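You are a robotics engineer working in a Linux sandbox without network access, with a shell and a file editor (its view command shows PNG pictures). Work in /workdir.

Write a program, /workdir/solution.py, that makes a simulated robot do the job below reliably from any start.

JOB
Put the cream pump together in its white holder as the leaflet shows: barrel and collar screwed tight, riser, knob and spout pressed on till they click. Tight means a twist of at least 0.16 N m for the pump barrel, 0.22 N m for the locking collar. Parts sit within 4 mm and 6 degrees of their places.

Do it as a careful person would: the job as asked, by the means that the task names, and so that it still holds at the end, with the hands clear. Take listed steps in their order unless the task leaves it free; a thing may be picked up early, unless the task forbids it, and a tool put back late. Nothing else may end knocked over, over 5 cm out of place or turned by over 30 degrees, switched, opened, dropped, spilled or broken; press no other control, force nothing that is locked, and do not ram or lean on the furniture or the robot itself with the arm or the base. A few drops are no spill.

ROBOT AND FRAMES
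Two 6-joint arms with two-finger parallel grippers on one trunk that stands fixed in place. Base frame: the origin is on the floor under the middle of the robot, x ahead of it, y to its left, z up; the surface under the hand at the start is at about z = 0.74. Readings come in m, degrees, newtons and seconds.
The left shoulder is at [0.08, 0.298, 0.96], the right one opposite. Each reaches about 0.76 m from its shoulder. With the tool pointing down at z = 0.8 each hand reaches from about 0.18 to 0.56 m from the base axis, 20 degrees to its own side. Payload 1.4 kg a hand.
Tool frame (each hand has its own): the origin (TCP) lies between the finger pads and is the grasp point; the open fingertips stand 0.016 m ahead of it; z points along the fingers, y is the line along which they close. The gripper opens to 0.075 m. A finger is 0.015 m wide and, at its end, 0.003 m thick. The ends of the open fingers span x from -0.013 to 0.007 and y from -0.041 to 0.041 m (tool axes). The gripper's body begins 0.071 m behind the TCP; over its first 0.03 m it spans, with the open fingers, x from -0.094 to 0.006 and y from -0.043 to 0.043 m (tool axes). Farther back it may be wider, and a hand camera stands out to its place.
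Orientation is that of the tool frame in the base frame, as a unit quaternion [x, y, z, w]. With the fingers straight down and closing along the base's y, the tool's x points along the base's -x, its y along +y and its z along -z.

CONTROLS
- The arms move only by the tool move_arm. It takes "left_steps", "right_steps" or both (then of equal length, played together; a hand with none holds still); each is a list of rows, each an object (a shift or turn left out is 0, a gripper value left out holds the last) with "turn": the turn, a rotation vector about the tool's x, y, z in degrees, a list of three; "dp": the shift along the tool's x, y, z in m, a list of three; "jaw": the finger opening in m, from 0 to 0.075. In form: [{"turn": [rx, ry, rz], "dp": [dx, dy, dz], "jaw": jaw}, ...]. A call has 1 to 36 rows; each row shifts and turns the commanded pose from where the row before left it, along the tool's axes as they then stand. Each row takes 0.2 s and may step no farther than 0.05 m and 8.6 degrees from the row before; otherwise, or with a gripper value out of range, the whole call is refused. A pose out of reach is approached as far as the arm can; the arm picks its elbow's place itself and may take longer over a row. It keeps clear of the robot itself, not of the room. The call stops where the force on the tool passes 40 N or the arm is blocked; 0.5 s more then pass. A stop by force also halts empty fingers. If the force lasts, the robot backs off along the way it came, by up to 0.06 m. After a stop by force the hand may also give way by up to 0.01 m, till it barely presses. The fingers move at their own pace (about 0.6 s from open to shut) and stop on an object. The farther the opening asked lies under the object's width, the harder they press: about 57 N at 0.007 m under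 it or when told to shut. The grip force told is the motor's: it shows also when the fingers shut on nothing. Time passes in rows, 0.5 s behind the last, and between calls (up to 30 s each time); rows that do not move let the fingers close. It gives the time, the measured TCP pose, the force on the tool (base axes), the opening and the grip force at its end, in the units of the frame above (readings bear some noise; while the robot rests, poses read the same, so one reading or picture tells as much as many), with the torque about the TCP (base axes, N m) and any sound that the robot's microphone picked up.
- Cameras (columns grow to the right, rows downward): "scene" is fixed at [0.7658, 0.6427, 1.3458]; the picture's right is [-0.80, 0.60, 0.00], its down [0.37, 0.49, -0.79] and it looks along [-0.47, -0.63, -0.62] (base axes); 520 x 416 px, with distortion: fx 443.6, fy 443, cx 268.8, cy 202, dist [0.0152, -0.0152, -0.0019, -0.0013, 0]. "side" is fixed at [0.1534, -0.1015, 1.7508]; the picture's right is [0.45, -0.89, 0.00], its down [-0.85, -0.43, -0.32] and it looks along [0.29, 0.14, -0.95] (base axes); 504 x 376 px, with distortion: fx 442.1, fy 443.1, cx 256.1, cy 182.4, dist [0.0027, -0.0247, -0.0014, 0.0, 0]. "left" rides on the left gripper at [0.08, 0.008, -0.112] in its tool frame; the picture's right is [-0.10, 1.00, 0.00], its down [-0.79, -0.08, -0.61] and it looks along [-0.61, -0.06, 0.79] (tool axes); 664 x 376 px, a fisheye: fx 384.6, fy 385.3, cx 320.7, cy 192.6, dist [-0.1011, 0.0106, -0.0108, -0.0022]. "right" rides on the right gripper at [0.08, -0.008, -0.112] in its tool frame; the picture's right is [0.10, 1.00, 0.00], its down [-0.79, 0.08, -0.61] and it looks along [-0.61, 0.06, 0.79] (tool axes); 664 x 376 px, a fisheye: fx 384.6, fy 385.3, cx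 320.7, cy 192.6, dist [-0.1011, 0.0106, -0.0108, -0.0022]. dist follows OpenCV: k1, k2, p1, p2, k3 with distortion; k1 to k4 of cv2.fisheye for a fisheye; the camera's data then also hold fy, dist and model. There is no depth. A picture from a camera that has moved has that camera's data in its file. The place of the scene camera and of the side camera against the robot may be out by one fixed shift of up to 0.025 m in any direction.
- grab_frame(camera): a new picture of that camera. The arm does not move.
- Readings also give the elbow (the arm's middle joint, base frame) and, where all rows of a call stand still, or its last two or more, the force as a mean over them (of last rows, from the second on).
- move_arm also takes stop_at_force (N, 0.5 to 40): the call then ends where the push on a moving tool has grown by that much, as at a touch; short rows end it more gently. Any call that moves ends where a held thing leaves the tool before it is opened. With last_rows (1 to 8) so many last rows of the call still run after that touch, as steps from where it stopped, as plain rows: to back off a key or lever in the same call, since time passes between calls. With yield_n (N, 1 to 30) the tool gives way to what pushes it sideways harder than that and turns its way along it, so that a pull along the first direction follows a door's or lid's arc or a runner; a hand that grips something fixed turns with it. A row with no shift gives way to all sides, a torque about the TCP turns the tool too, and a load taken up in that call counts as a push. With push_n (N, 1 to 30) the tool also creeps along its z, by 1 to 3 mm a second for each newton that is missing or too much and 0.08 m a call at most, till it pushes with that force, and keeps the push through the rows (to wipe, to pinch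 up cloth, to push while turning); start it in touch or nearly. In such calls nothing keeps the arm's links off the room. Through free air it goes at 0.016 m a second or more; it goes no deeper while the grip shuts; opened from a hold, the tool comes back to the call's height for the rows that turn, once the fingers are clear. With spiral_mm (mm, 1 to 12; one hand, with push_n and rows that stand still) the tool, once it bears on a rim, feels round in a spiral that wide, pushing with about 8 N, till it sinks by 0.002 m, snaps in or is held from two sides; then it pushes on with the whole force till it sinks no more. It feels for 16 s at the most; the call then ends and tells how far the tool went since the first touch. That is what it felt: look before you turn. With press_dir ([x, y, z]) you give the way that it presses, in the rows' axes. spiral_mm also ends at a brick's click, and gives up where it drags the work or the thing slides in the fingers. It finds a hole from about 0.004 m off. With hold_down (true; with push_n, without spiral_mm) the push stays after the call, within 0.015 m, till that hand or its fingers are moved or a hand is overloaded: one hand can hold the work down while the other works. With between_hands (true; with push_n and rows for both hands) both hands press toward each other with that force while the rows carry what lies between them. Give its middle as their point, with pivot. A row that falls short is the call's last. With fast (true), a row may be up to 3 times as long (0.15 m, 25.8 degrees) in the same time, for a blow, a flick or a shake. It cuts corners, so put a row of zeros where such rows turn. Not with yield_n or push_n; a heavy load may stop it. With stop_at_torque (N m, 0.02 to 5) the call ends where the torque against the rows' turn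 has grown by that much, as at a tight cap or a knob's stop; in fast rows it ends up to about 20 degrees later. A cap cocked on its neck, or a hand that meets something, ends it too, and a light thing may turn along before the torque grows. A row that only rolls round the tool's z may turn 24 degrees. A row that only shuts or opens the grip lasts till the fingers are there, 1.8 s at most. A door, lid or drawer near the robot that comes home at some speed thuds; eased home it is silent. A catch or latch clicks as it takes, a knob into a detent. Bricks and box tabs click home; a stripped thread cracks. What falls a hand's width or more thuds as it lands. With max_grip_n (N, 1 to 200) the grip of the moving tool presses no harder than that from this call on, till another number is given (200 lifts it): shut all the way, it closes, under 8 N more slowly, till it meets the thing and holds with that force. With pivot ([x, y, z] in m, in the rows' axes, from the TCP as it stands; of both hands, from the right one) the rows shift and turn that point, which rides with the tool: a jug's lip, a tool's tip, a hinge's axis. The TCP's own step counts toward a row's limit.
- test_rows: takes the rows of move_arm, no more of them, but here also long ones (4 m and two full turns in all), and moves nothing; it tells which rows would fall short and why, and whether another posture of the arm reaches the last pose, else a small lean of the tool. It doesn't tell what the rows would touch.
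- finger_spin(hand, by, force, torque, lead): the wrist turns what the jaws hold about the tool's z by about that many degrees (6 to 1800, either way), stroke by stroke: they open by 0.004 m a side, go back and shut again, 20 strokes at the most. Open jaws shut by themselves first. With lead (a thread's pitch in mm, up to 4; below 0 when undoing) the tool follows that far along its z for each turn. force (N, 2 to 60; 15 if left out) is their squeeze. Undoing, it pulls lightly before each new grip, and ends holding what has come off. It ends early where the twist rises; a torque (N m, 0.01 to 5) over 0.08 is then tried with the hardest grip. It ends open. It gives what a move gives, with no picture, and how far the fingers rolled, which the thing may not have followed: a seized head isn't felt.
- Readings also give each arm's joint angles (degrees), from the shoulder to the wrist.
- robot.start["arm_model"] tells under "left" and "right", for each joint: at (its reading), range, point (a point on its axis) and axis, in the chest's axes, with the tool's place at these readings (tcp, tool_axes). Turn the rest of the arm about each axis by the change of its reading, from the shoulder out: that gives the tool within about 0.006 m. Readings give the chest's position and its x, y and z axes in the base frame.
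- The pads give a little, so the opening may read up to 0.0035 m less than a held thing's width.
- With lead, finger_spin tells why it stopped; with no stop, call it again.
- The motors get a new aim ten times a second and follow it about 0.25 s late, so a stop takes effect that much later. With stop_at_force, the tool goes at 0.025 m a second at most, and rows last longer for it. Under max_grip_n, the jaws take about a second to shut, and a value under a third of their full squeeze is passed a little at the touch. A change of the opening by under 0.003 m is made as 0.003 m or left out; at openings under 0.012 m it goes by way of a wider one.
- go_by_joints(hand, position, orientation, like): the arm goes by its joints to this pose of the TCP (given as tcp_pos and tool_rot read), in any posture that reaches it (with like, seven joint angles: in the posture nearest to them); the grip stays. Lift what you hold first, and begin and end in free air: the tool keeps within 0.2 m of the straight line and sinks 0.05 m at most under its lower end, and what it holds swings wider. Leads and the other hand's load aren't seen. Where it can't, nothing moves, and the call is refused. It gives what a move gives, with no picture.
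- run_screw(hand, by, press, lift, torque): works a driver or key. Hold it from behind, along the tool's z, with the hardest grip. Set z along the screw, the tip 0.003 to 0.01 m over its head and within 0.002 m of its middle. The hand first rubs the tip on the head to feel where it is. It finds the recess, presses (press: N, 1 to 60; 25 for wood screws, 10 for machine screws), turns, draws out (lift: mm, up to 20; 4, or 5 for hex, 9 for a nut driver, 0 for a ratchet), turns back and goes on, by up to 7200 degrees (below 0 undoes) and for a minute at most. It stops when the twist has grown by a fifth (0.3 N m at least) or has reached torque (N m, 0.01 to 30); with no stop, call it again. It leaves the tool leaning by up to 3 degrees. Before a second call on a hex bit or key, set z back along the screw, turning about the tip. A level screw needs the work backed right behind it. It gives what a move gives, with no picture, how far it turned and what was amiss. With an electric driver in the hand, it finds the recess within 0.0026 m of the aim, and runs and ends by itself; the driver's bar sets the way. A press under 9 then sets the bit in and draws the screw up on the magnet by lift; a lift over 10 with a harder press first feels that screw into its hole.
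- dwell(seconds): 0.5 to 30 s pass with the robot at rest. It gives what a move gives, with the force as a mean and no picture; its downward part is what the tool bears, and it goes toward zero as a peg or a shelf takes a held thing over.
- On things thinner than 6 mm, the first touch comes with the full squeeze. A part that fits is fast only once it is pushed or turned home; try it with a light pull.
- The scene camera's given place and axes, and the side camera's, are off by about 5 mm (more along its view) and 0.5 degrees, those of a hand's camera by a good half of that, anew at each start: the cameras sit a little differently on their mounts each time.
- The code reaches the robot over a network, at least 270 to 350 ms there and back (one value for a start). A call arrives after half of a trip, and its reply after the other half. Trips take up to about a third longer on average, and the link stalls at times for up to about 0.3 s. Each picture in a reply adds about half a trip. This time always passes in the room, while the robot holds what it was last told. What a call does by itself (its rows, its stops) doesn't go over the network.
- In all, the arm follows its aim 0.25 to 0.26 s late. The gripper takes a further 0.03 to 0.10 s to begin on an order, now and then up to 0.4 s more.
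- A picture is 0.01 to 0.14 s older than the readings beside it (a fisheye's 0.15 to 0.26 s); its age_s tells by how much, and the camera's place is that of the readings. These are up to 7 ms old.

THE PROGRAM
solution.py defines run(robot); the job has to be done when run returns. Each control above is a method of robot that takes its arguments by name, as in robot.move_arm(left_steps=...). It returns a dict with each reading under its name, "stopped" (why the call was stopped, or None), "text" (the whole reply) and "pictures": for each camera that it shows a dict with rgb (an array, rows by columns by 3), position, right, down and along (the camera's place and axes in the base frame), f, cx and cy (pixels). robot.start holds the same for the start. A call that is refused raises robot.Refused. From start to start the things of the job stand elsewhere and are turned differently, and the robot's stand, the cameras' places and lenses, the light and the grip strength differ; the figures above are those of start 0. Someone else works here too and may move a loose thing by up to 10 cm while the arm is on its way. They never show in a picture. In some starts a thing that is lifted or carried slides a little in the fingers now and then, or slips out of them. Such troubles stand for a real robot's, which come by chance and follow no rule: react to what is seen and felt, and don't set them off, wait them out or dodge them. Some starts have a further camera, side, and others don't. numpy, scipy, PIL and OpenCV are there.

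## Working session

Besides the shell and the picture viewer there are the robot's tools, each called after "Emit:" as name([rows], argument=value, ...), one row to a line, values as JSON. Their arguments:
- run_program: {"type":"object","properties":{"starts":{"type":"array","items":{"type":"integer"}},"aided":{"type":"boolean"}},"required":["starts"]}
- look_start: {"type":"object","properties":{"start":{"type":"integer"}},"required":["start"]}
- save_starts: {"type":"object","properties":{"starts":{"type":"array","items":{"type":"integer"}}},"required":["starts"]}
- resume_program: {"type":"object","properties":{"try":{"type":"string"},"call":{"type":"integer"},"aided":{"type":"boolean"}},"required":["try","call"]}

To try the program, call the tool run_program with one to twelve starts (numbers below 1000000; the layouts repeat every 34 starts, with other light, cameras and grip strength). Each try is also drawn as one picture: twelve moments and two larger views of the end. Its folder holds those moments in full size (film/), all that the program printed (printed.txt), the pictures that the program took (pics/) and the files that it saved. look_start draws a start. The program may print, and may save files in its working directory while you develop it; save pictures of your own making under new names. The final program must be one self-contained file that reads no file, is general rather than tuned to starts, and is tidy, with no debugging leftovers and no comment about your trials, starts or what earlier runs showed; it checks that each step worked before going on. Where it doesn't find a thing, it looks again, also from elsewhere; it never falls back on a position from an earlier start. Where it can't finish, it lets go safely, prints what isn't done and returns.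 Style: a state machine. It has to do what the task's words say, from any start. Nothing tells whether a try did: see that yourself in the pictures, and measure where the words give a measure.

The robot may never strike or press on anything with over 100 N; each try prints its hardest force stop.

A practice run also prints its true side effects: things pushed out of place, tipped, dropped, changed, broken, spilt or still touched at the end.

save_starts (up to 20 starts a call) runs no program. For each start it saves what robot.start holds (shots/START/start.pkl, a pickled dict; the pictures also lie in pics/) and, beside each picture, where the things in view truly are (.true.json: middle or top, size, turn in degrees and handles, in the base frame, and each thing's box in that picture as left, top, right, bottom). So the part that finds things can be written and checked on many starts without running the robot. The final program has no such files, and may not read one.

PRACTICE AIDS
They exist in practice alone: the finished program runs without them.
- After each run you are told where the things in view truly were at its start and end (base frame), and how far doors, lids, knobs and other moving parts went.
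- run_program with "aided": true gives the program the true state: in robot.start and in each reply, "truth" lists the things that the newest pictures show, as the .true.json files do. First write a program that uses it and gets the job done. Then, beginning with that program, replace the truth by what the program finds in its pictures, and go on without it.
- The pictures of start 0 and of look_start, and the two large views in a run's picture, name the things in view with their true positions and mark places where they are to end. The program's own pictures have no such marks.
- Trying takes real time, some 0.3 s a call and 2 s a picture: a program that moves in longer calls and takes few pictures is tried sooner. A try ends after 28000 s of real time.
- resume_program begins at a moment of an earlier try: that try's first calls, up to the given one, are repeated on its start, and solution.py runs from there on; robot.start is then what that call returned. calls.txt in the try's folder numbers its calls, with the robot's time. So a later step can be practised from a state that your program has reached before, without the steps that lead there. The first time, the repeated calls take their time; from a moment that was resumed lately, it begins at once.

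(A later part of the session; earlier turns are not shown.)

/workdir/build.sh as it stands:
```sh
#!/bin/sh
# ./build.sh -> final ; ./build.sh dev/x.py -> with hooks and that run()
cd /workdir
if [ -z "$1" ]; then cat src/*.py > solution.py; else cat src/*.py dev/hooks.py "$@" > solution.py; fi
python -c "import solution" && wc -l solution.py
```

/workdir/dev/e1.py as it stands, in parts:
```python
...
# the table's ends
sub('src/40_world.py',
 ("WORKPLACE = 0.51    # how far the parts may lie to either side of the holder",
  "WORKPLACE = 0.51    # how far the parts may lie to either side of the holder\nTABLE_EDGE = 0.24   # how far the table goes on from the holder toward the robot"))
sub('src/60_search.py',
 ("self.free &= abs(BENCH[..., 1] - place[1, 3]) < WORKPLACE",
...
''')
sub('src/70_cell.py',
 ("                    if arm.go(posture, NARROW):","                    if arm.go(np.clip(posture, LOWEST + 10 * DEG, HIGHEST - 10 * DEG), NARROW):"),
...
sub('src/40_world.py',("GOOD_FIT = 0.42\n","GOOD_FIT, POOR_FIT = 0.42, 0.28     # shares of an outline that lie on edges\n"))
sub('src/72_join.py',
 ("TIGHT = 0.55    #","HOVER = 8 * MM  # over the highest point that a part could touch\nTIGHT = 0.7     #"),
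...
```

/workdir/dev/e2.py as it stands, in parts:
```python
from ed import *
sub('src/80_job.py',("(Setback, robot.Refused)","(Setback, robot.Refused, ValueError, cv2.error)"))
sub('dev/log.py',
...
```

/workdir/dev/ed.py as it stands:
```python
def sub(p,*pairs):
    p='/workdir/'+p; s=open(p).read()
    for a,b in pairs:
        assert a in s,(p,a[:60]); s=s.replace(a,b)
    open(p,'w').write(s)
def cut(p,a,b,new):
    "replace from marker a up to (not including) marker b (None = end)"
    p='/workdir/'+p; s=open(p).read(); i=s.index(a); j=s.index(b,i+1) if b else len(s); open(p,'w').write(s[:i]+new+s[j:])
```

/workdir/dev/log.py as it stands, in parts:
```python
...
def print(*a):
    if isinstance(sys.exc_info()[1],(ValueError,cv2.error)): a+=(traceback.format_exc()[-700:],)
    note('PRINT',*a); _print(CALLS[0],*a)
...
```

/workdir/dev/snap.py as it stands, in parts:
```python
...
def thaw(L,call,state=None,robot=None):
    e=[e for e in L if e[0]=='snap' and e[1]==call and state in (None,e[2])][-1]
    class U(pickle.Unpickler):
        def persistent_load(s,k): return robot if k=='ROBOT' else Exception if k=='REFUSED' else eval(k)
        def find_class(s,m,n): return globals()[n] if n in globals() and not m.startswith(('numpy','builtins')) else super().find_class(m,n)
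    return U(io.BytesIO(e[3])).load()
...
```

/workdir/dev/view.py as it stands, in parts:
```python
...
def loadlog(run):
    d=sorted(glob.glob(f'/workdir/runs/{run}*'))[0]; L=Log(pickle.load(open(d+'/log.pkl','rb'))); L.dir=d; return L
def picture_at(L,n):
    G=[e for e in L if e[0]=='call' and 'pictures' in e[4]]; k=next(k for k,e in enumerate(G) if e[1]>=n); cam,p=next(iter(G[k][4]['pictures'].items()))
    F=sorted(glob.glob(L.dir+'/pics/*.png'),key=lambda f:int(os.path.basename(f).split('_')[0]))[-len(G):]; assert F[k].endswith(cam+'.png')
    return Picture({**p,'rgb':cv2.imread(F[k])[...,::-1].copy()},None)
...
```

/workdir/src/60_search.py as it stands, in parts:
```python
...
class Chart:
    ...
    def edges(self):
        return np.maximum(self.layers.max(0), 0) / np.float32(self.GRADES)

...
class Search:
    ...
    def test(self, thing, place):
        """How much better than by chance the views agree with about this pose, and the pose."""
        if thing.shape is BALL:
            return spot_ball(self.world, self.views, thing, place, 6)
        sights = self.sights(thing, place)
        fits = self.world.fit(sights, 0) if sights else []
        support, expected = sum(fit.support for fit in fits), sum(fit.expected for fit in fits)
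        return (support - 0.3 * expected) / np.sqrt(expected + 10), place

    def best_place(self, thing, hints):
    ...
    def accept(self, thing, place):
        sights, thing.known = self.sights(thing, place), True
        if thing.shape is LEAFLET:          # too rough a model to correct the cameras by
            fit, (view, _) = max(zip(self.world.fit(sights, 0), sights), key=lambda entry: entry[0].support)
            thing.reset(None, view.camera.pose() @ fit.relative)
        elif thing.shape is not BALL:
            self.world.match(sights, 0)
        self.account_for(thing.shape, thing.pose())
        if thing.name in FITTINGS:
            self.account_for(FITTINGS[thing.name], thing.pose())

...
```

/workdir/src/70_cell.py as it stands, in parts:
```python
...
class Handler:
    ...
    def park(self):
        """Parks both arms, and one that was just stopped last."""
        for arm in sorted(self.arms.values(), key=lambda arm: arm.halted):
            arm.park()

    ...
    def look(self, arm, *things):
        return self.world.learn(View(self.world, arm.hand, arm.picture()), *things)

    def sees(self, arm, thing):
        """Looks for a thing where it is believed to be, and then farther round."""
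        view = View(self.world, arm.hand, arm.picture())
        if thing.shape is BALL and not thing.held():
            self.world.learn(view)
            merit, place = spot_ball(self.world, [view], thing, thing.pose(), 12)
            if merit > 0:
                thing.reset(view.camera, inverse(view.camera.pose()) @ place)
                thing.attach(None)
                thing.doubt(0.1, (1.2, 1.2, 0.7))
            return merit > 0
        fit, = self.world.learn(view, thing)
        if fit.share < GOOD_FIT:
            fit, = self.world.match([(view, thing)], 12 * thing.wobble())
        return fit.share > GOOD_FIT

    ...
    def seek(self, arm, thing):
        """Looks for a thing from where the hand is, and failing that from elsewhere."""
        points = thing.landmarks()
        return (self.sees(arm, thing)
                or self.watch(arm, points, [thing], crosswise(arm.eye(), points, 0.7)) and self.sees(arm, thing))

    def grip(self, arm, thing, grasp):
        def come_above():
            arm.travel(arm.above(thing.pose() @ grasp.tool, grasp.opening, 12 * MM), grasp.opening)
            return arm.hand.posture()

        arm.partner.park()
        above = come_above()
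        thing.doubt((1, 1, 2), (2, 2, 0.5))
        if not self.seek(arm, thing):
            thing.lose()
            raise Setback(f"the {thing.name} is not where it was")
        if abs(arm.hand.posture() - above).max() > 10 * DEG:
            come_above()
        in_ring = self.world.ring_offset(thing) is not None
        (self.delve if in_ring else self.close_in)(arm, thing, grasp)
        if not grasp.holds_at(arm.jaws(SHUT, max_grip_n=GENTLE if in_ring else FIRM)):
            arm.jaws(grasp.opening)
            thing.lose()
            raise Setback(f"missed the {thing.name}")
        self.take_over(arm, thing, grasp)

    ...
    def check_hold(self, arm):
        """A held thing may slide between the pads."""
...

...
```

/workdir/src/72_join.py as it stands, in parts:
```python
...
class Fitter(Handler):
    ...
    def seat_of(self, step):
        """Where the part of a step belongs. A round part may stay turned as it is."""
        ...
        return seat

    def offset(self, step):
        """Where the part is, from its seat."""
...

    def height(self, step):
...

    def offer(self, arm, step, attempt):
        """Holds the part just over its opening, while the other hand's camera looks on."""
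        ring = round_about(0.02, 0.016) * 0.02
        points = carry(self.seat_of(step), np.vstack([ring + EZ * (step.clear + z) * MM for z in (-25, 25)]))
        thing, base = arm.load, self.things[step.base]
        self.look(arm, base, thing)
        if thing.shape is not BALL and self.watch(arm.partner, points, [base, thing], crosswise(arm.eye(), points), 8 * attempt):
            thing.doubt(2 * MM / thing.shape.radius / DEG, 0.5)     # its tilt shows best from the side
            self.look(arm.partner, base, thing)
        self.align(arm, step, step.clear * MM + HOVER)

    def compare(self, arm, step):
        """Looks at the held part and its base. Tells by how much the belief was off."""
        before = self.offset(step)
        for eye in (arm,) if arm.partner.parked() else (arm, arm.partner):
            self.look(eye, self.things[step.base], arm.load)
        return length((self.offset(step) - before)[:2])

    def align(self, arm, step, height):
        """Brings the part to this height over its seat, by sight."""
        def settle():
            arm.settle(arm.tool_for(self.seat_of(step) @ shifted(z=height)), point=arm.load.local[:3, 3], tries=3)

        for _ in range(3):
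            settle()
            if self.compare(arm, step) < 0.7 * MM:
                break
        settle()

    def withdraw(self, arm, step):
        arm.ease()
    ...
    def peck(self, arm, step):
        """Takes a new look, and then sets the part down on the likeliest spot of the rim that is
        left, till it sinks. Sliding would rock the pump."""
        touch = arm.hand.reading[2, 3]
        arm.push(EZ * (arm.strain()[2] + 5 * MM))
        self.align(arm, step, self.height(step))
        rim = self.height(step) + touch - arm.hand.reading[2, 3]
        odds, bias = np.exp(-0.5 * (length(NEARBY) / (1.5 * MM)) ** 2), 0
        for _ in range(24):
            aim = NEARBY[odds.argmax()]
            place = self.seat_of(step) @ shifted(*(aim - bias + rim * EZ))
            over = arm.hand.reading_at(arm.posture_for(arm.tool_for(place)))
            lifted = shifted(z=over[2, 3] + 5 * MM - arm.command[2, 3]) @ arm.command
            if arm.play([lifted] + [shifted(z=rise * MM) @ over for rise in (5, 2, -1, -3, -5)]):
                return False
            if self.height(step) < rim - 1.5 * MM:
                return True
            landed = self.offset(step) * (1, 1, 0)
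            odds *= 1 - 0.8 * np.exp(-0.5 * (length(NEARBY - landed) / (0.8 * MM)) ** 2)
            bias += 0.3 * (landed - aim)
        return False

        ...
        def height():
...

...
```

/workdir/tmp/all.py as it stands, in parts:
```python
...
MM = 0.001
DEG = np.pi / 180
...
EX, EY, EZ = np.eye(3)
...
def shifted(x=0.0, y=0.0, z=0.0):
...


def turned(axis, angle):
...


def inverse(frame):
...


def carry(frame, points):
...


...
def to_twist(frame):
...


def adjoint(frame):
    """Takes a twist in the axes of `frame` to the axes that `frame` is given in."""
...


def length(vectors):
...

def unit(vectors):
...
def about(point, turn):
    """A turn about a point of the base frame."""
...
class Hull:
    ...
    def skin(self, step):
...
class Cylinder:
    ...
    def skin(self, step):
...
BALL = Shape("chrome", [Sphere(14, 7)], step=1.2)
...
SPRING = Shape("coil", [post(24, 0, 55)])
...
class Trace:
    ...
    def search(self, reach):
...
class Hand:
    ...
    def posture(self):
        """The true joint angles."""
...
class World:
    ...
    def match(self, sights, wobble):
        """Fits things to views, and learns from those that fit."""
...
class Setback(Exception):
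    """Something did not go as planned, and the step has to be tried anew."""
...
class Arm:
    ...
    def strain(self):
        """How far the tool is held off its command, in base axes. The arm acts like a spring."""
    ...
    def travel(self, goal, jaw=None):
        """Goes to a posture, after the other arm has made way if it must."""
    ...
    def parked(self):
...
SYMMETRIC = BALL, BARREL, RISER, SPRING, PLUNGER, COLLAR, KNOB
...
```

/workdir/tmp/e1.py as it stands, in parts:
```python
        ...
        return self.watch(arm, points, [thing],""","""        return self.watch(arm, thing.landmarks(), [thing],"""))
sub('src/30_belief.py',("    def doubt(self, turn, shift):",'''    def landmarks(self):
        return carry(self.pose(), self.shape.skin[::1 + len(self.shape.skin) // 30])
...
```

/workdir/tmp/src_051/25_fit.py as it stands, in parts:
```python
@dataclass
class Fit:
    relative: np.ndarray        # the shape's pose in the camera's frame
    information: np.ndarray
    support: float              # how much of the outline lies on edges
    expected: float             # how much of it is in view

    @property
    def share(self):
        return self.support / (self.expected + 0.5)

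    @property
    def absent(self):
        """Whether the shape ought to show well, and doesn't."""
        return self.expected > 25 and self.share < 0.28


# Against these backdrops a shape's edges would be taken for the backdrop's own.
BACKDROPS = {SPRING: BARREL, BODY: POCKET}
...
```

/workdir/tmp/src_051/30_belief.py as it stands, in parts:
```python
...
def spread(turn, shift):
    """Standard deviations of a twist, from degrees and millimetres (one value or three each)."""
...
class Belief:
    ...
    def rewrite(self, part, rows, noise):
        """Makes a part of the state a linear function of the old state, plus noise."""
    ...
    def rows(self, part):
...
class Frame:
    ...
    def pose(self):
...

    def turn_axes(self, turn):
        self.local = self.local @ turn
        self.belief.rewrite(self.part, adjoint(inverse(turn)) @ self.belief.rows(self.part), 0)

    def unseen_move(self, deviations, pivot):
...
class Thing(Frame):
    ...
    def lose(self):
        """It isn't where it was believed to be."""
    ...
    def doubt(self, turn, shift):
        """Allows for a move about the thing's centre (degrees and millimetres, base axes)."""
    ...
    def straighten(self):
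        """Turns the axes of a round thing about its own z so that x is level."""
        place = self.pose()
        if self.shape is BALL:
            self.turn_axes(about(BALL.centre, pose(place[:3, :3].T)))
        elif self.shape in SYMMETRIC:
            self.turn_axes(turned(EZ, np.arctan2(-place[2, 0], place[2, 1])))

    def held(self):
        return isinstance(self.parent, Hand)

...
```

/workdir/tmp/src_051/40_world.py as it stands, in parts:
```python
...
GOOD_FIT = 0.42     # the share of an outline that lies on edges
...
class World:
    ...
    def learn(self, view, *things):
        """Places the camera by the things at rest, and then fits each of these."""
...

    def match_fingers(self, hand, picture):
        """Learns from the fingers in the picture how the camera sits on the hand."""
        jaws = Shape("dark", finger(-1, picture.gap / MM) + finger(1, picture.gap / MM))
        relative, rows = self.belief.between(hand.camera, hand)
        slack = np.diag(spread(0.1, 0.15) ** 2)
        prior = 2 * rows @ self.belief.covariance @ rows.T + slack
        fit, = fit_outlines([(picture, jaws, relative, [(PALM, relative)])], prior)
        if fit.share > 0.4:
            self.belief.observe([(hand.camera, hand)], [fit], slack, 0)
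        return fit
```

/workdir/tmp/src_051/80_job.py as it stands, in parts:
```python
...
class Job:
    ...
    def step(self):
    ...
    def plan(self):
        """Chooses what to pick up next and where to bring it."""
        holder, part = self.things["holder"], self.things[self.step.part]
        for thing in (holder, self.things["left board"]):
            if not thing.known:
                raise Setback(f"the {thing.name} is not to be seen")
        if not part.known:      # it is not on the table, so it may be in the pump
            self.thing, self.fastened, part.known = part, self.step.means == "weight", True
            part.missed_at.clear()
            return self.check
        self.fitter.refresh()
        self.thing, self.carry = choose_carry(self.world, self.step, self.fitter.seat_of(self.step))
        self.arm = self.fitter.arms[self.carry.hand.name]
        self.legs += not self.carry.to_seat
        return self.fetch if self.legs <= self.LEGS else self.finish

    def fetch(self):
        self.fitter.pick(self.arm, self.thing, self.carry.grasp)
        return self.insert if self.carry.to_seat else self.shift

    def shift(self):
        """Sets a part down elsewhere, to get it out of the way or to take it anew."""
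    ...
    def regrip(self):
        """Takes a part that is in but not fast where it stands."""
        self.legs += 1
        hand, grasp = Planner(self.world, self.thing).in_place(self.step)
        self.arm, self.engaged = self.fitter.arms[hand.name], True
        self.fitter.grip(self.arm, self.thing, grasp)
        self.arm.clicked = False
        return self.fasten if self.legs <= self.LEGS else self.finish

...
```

```bash
cd /workdir/dev && python - <<'EOF'
from ed import *
sub('src/25_fit.py',('''    @property
    def absent(self):
''','''    @property
    def merit(self):
        """How much better than by chance the outline lies on edges."""
        return merit_of(self.support, self.expected)

    @property
    def absent(self):
'''),('''@dataclass
class Fit:
''','''def merit_of(support, expected):
    """How much better than by chance an outline lies on edges."""
    return (support - 0.3 * expected) / np.sqrt(expected + 10)


@dataclass
class Fit:
'''))
sub('src/25_fit.py',('''    @property
    def merit(self):
        """How much better than by chance the outline lies on edges."""
        return merit_of(self.support, self.expected)

''',''))
sub('src/60_search.py',('''        support, expected = sum(fit.support for fit in fits), sum(fit.expected for fit in fits)
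        return (support - 0.3 * expected) / np.sqrt(expected + 10), place
''','''        return merit_of(fits), place
'''))
sub('src/25_fit.py',('''def merit_of(support, expected):
    """How much better than by chance an outline lies on edges."""
    return (support - 0.3 * expected) / np.sqrt(expected + 10)


''',''),('''# Against these backdrops''','''def merit_of(fits):
    """How much better than by chance these outlines lie on edges."""
    support, expected = sum(fit.support for fit in fits), sum(fit.expected for fit in fits)
    return (support - 0.3 * expected) / np.sqrt(expected + 10)


# Against these backdrops'''))
sub('src/30_belief.py',('''    def held(self):
''','''    def lookalikes(self):
        """Moves, in its own axes, after which much of its outline would still fit: a held thing
        may have slid down between the pads, and a loose one may lie end for end."""
        if self.held():
            across = self.parent.pose()[:3, 1]
            down = unit(across * across[2] - EZ) @ self.pose()[:3, :3]
            return [shifted(*down * slide * MM) for slide in range(5, 31, 5)]
        return [about(self.shape.centre, turned(EX if self.shape in SYMMETRIC else EZ, np.pi))]

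    def held(self):
'''),('''    def turn_axes(self, turn):
        self.local = self.local @ turn
        self.belief.rewrite(self.part, adjoint(inverse(turn)) @ self.belief.rows(self.part), 0)
''','''    def move_axes(self, move):
        self.local = self.local @ move
        self.belief.rewrite(self.part, adjoint(inverse(move)) @ self.belief.rows(self.part), 0)
'''),('self.turn_axes(about(','self.move_axes(about('),('self.turn_axes(turned(','self.move_axes(turned('))
sub('src/40_world.py',('''    def match_fingers(self''','''    def reconsider(self, view, thing):
        """Puts a thing at a pose that may be taken for the believed one, if it fits clearly better."""
        def merit(move):
            thing.move_axes(move)
            fits = self.fit([(view, thing)], 0)
            thing.move_axes(inverse(move))
            return merit_of(fits)

        best, move = max(((merit(move), move) for move in thing.lookalikes()), key=lambda entry: entry[0])
        if best > max(merit(np.eye(4)) + 0.6, 1):
            thing.move_axes(move)

    def match_fingers(self'''))
sub('src/70_cell.py',('''        fit, = self.world.learn(view, thing)
        if fit.share < GOOD_FIT:
''','''        if thing.shape is not BALL:
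            self.world.reconsider(view, thing)
        fit, = self.world.learn(view, thing)
        if fit.share < GOOD_FIT:
'''),
('''    def grip(self, arm, thing, grasp):
        def come_above():
            arm.travel(arm.above(thing.pose() @ grasp.tool, grasp.opening, 12 * MM), grasp.opening)
            return arm.hand.posture()

        arm.partner.park()
        above = come_above()
        thing.doubt((1, 1, 2), (2, 2, 0.5))
        if not self.seek(arm, thing):
            thing.lose()
            raise Setback(f"the {thing.name} is not where it was")
        if abs(arm.hand.posture() - above).max() > 10 * DEG:
            come_above()
''','''    def approach(self, arm, thing, grasp):
        """Brings the open hand over a thing. Tells whether it lies the way round that was believed."""
        def come_above():
            arm.travel(arm.above(thing.pose() @ grasp.tool, grasp.opening, 12 * MM), grasp.opening)
            return arm.hand.posture()

        arm.partner.park()
        above, believed = come_above(), thing.pose()
        thing.doubt((1, 1, 2), (2, 2, 0.5))
        if not self.seek(arm, thing):
            thing.lose()
            raise Setback(f"the {thing.name} is not where it was")
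        if length(to_twist(inverse(believed) @ thing.pose())[:3]) > 90 * DEG:
            return False
        if abs(arm.hand.posture() - above).max() > 10 * DEG:
            come_above()
        return True

    def grip(self, arm, thing, grasp):
'''))
sub('src/80_job.py',('''        return self.fetch if self.legs <= self.LEGS else self.finish

    def fetch(self):
''','''        return self.fetch if self.legs <= self.LEGS else self.finish

    def fetch(self):
        if not self.fitter.approach(self.arm, self.thing, self.carry.grasp):
            self.legs += 1
            return self.plan
'''),('''        self.fitter.grip(self.arm, self.thing, grasp)
''','''        self.fitter.approach(self.arm, self.thing, grasp)
        self.fitter.grip(self.arm, self.thing, grasp)
'''))
sub('src/30_belief.py',('''        return [about(self.shape.centre, turned(EX if self.shape in SYMMETRIC else EZ, np.pi))]
''','''        if self.parent or self.shape is SPRING:
            return []
        return [about(self.shape.centre, turned(EX if self.shape in SYMMETRIC else EZ, np.pi))]
'''))
sub('src/40_world.py',('''        best, move = max(((merit(move), move) for move in thing.lookalikes()), key=lambda entry: entry[0])
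        if best > max(merit(np.eye(4)) + 0.6, 1):
            thing.move_axes(move)
''','''        moves = [np.eye(4), *thing.lookalikes()]
        merits = [merit(move) for move in moves]
        if max(merits) > max(merits[0] + 0.6, 1):
            thing.move_axes(moves[np.argmax(merits)])
'''))
sub('src/72_join.py',('''        before = self.offset(step)
        for eye in (arm,) if arm.partner.parked() else (arm, arm.partner):
            self.look(eye, self.things[step.base], arm.load)
''','''        before, base = self.offset(step), self.things[step.base]
        if self.look(arm, base, arm.load)[1].absent:
            self.check_hold(arm)
        if not arm.partner.parked():
            self.look(arm.partner, base, arm.load)
'''),
('''        self.align(arm, step, self.height(step))
        rim = self.height(step) + touch - arm.hand.reading[2, 3]
''','''        self.compare(arm, step)
        tipped = 0.65 * self.tipping(step)
        self.align(arm, step, self.height(step) + tipped)
        rim = self.height(step) + touch + tipped - arm.hand.reading[2, 3]
'''),
('''            if self.height(step) < rim - 1.5 * MM:
''','''            if self.height(step) < rim - 1.5 * MM and arm.strain()[2] < 3 * MM:
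'''),
('''    def offer(self, arm''','''    def tipping(self, step):
        """How far its tilt lifts the part's edge. A rim may have tipped it in the fingers."""
        thing = self.things[step.part]
        slope = self.seat_of(step)[:3, 2] @ thing.pose()[:3, :2]
        return (thing.shape.skin[:, :2] @ slope).max()

    def offer(self, arm'''))
EOF
grep -n "turn_axes" -r ../src *.py | head; sed -n '/def sees/,/def watch/p' ../src/70_cell.py; cat mock.py | head -60
```

```text
    def sees(self, arm, thing):
        """Looks for a thing where it is believed to be, and then farther round."""
        view = View(self.world, arm.hand, arm.picture())
        if thing.shape is BALL and not thing.held():
            self.world.learn(view)
            merit, place = spot_ball(self.world, [view], thing, thing.pose(), 12)
            if merit > 0:
                thing.reset(view.camera, inverse(view.camera.pose()) @ place)
                thing.attach(None)
                thing.doubt(0.1, (1.2, 1.2, 0.7))
            return merit > 0
        if thing.shape is not BALL:
            self.world.reconsider(view, thing)
        fit, = self.world.learn(view, thing)
        if fit.share < GOOD_FIT:
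            fit, = self.world.match([(view, thing)], 12 * thing.wobble())
        return fit.share > GOOD_FIT

    def watch(self, arm, points, but, preference, skip=0):
"mock.py RUN : happy-path dry run from the first plan snapshot, with a perfect robot"
from snap import *
class Robot:
    Refused=KeyError
    def __init__(s): s.n=0; s.turn=0
    def bind(s,job):
        s.job=job; s.P={n:a.command.copy() for n,a in job.fitter.arms.items()}; s.gap={n:a.hand.gap for n,a in job.fitter.arms.items()}
    def grab_frame(s,camera):
        s.n+=1; h=s.job.world.hands[camera]; c=s.P[camera]@h.mount
        return {'pictures':{camera:{**s.pic[camera],'position':c[:3,3],'right':c[:3,0],'down':c[:3,1],'along':c[:3,2]}}}
    def move_arm(s,**k):
        s.n+=1; r={'stopped':None,'text':'','heard':''}; job=s.job
        for n in s.P:
            for row in k.get(n+'_steps',[]):
                assert length(row['dp'])<=0.05 and length(row['turn'])<=8.6,row
                s.P[n]=s.P[n]@from_twist(np.r_[np.array(row['turn'])*DEG,row['dp']])
                if 'jaw' in row: s.gap[n]=row['jaw'] if row['jaw']>0 else (job.fitter.arms[n].grasp.width if job.fitter.arms[n].load else job.carry.grasp.width)
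            r.update({n+'_tcp_pos':s.P[n][:3,3].copy(),n+'_tool_rot':Rotation.from_matrix(s.P[n][:3,:3]).as_quat(),n+'_finger_gap':s.gap[n],n+'_force':[0,0,0],n+'_wrist_torque':np.array([0,0,0.]),n+'_finger_force':50})
        st=[f.name for f in traceback.extract_stack()]
        if 'screw' in st:
            s.turn+=1
            if s.turn>75: r[job.arm.name+'_wrist_torque']=np.array([0,0,0.3+0.05*(s.turn-75)])
        else: s.turn=0
        if 'press' in st: r['heard']='snap'
        return r
import traceback
def fit(self,sights,wobble): return [Fit(seen(v.camera,t),np.diag(1/spread(0.5,0.3)**2),30,50) for v,t in sights]
World.fit=fit
import lib
lib.spot_ball=lambda w,v,b,place,reach:(9,place); lib.gleam=lambda *a:50
if __name__=='__main__':
  for run in sys.argv[1:]:
    L=loadlog(run); n=next(e[1] for e in L if e[0]=='snap' and e[2]=='plan'); R=Robot(); job=thaw(L,n,'plan',R); R.bind(job); job.troubles=(Setback,)
    R.pic=start_of(0)['pictures']
    for a in job.fitter.arms.values(): a.parking=np.array([45*a.hand.side,-12,108,66,0,0])*DEG
    Handler.survey=lambda s,variety: None
    job.start=job.plan; job.PATIENCE=1; t0=time.time(); out=[]; _p=print
    print=lambda *a: out.append(' '.join(map(str,a)).replace(' is in place.','').replace('The ',''))
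    try: job.run()
    finally: print=_p; print(run,R.n,'%.0fs'%(time.time()-t0),', '.join(out))
```

```bash
cd /workdir/dev && python - <<'EOF'
from ed import *
sub('src/30_belief.py',('''        if self.held():
            across = self.parent.pose()[:3, 1]
''','''        if self.held() and self.shape is not BALL:
            across = self.parent.pose()[:3, 1]
'''),('if self.parent or self.shape is SPRING:','if self.parent or self.shape in (BALL, SPRING):'))
sub('src/70_cell.py',('''        if thing.shape is not BALL:
            self.world.reconsider(view, thing)
''','''        self.world.reconsider(view, thing)
'''))
EOF
cat > rp2.py <<'EOF'
"rp2.py RUN CALL STATE N : replay logged replies for N calls from a snapshot with the present code"
from snap import *
run,call,state,N=sys.argv[1],int(sys.argv[2]),sys.argv[3],int(sys.argv[4]); L=loadlog(run)
C={e[1]:e for e in L if e[0]=='call'}
class Robot:
    Refused=KeyError; n=call
    def nxt(s,kind):
        s.n+=1
        if s.n>call+N or C[s.n][2]!=kind: print('stop at',s.n,kind); raise SystemExit
        return C[s.n][4]
    def move_arm(s,**k): return {**s.nxt('move_arm'),'text':''}
    def grab_frame(s,camera):
        r=s.nxt('grab_frame'); return {'pictures':{camera:{**r['pictures'][camera],'rgb':picture_at(L,s.n).rgb}}}
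R=Robot(); job=thaw(L,call,state,R); job.troubles=(Setback,)
_l=World.learn; _r=World.reconsider
def learn(w,v,*t):
    f=_l(w,v,*t); print(R.n,'look',[(a.name,round(b.share,2),(to_twist(a.local)/spread(1,1)).round(1)) for a,b in zip(t,f)][-1:]); return f
def rec(w,v,t):
    b=t.local; _r(w,v,t); d=to_twist(inverse(b)@t.local)/spread(1,1)
    if length(d)>0.1: print(R.n,'RECONSIDERED',d.round(1))
World.learn=learn; World.reconsider=rec
s=getattr(job,state)
while s: print('==',s.__name__); s=s()
EOF
python rp2.py 051_start125 287 plan 16; python rp2.py 051_start113 169 plan 8; python mock.py 032_start34
```

```text
== plan
== fetch
290 look [('riser', np.float64(0.59), array([   0.6,   -0.7, -105.2,  450.2, -305. ,  750.6]))]
292 look [('riser', np.float64(0.67), array([   0.7,   -0.6, -105.2,  450.4, -304.9,  750.3]))]
294 look [('riser', np.float64(0.65), array([   0.6,   -0.5, -105.2,  450.5, -304.9,  750.2]))]
298 RECONSIDERED [  0.    0.    0.    0.1  -0.1 -25. ]
298 look [('riser', np.float64(0.64), array([145.9, -83.7, -24.7,  40. ,   0.9, 116.1]))]
== insert
300 look [('riser', np.float64(0.64), array([144.9, -83.4, -28.4,  44.5,  -1.1, 114.3]))]
301 look [('riser', np.float64(0.65), array([144.8, -83.4, -28.7,  44.9,  -1.2, 114.1]))]
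303 look [('riser', np.float64(0.68), array([145.4, -84.3, -30.5,  45.7,  -3.4, 113.3]))]
stop at 304 move_arm
== plan
== fetch
173 RECONSIDERED [180.   0.   0.   0.   0. 101.]
173 look [('barrel', np.float64(0.52), array([ -42.8,   97.9, -100.4,  183.3,   59.9,  759.2]))]
== plan
== fetch
175 look [('barrel', np.float64(0.53), array([ 83.6,  36.7,  37.3, 182.2,  60.4, 759.5]))]
The body is in place.
The first ball is in place.
The second ball is in place.
The barrel is in place.
The riser is in place.
The spring is in place.
The plunger is in place.
The cover is in place.
The collar is in place.
The knob is in place.
The spout is in place.
The pump is together.
032_start34 478 28s Traceback (most recent call last):
  File "/workdir/dev/rp2.py", line 23, in <module>
    while s: print('==',s.__name__); s=s()
                                       ~^^
  File "/workdir/tmp/all.py", line 2544, in fetch
    self.fitter.pick(self.arm, self.thing, self.carry.grasp)
    ~~~~~~~~~~~~~~~~^^^^^^^^^^^^^^^^^^^^^^^^^^^^^^^^^^^^^^^^
  File "/workdir/tmp/all.py", line 2180, in pick
    self.grip(arm, thing, grasp)
    ~~~~~~~~~^^^^^^^^^^^^^^^^^^^
  File "/workdir/tmp/all.py", line 2137, in grip
    (self.delve if in_ring else self.close_in)(arm, thing, grasp)
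    ~~~~~~~~~~~~~~~~~~~~~~~~~~~~~~~~~~~~~~~~~~^^^^^^^^^^^^^^^^^^^
  File "/workdir/tmp/all.py", line 2152, in close_in
    arm.settle(tool(height), 1.5 * MM, tries=2)
    ~~~~~~~~~~^^^^^^^^^^^^^^^^^^^^^^^^^^^^^^^^^
  File "/workdir/tmp/all.py", line 1234, in settle
    raise Setback(f"the {self.name} hand met something")
lib.Setback: the right hand met something
```

```bash
cd /workdir; python - <<'EOF'
import glob,re
for f in sorted(glob.glob('runs/03[3457]_start*/notes.txt')+glob.glob('runs/0[45]1_start*/notes.txt')):
    N=open(f).read().splitlines()
    for i,l in enumerate(N):
        m=re.search(r'Setback: the (.*) (slipped|is not where|has gone)',l)
        if m:
            part=m.group(1); prev=next(x for x in N[i::-1] if '==' in x).split()[2]; nx=next((x for x in N[i:] if re.match(r'\d+      '+part,x)),'')
            told=any('left the tool' in x for x in N[i-2:i])
            print(f[5:8],f[14:-10],l.split()[0],m.group(2)[:7],prev,'told' if told else '','->',' '.join(nx.split()[1:]))
EOF
```

```text
033 36 401 is not  fetch  -> plunger UNKNOWN
033 38 305 is not  fetch  -> riser [ 386. -321. 811.] t0 y-95
033 38 410 is not  regrip  -> riser [ 430. -250. 757.] t90 y108
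033 40 178 is not  fetch  -> barrel [353. 125. 769.] t91 y46
033 41 48 is not  fetch  -> body [317. 221. 760.] t0 y92
033 41 195 is not  fetch  -> second ball [414. 108. 755.] t0 y0
033 41 238 is not  fetch  -> second ball UNKNOWN
033 47 48 is not  fetch  -> body [523. 442. 761.] t0 y103
034 56 54 slipped insert told -> body [628. 378. 761.] t1 y-52
034 56 296 slipped fasten  -> barrel [416. 74. 764.] t99 y-1
034 60 72 is not  fetch  -> body [ 518. -453. 766.] t90 y-0
034 60 114 is not  fetch  -> body UNKNOWN
035 62 525 has gon fetch  -> collar [ 519. -318. 753.] t8 y-0
035 73 433 is not  fetch  -> cover [526. -16. 747.] t1 y104
035 82 154 is not  fetch  -> barrel [581. 128. 761.] t90 y-94
037 86 500 is not  fetch  -> collar [ 553. -307. 750.] t0 y-0
037 92 48 is not  fetch  -> plunger [412. 84. 752.] t94 y112
037 93 470 has gon fetch  -> plunger [216. 105. 777.] t0 y0
037 93 512 has gon fetch  -> plunger UNKNOWN
037 95 697 has gon fetch  -> collar [205. -5. 749.] t0 y-0
037 95 740 has gon fetch  -> collar [205. -3. 751.] t180 y180
037 97 54 slipped insert told -> body [521. 309. 769.] t6 y-126
037 97 187 slipped fetch told -> first ball [527. 252. 755.] t0 y0
037 97 236 slipped fetch told -> first ball [530. 248. 755.] t0 y0
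037 97 287 slipped fetch told -> first ball [522. 246. 755.] t0 y0
037 97 338 slipped fetch told -> 
041 129 48 is not  fetch  -> spring [263. 120. 775.] t1 y-0
041 131 100 slipped fetch told -> first ball [529. 246. 755.] t0 y0
041 131 167 slipped shift told -> first ball UNKNOWN
051 112 470 is not  fetch  -> cover [ 551. -324. 746.] t0 y-178
051 113 254 slipped fasten  -> barrel [510. -68. 761.] t90 y106
051 115 53 slipped fetch told -> body [557. 359. 765.] t4 y101
051 115 583 slipped insert told -> cover [ 431. -239. 755.] t1 y-13
```

```bash
cd /workdir && ./build.sh dev/log.py && cp -r src tmp/src_052
```

```text
2745 solution.py
```

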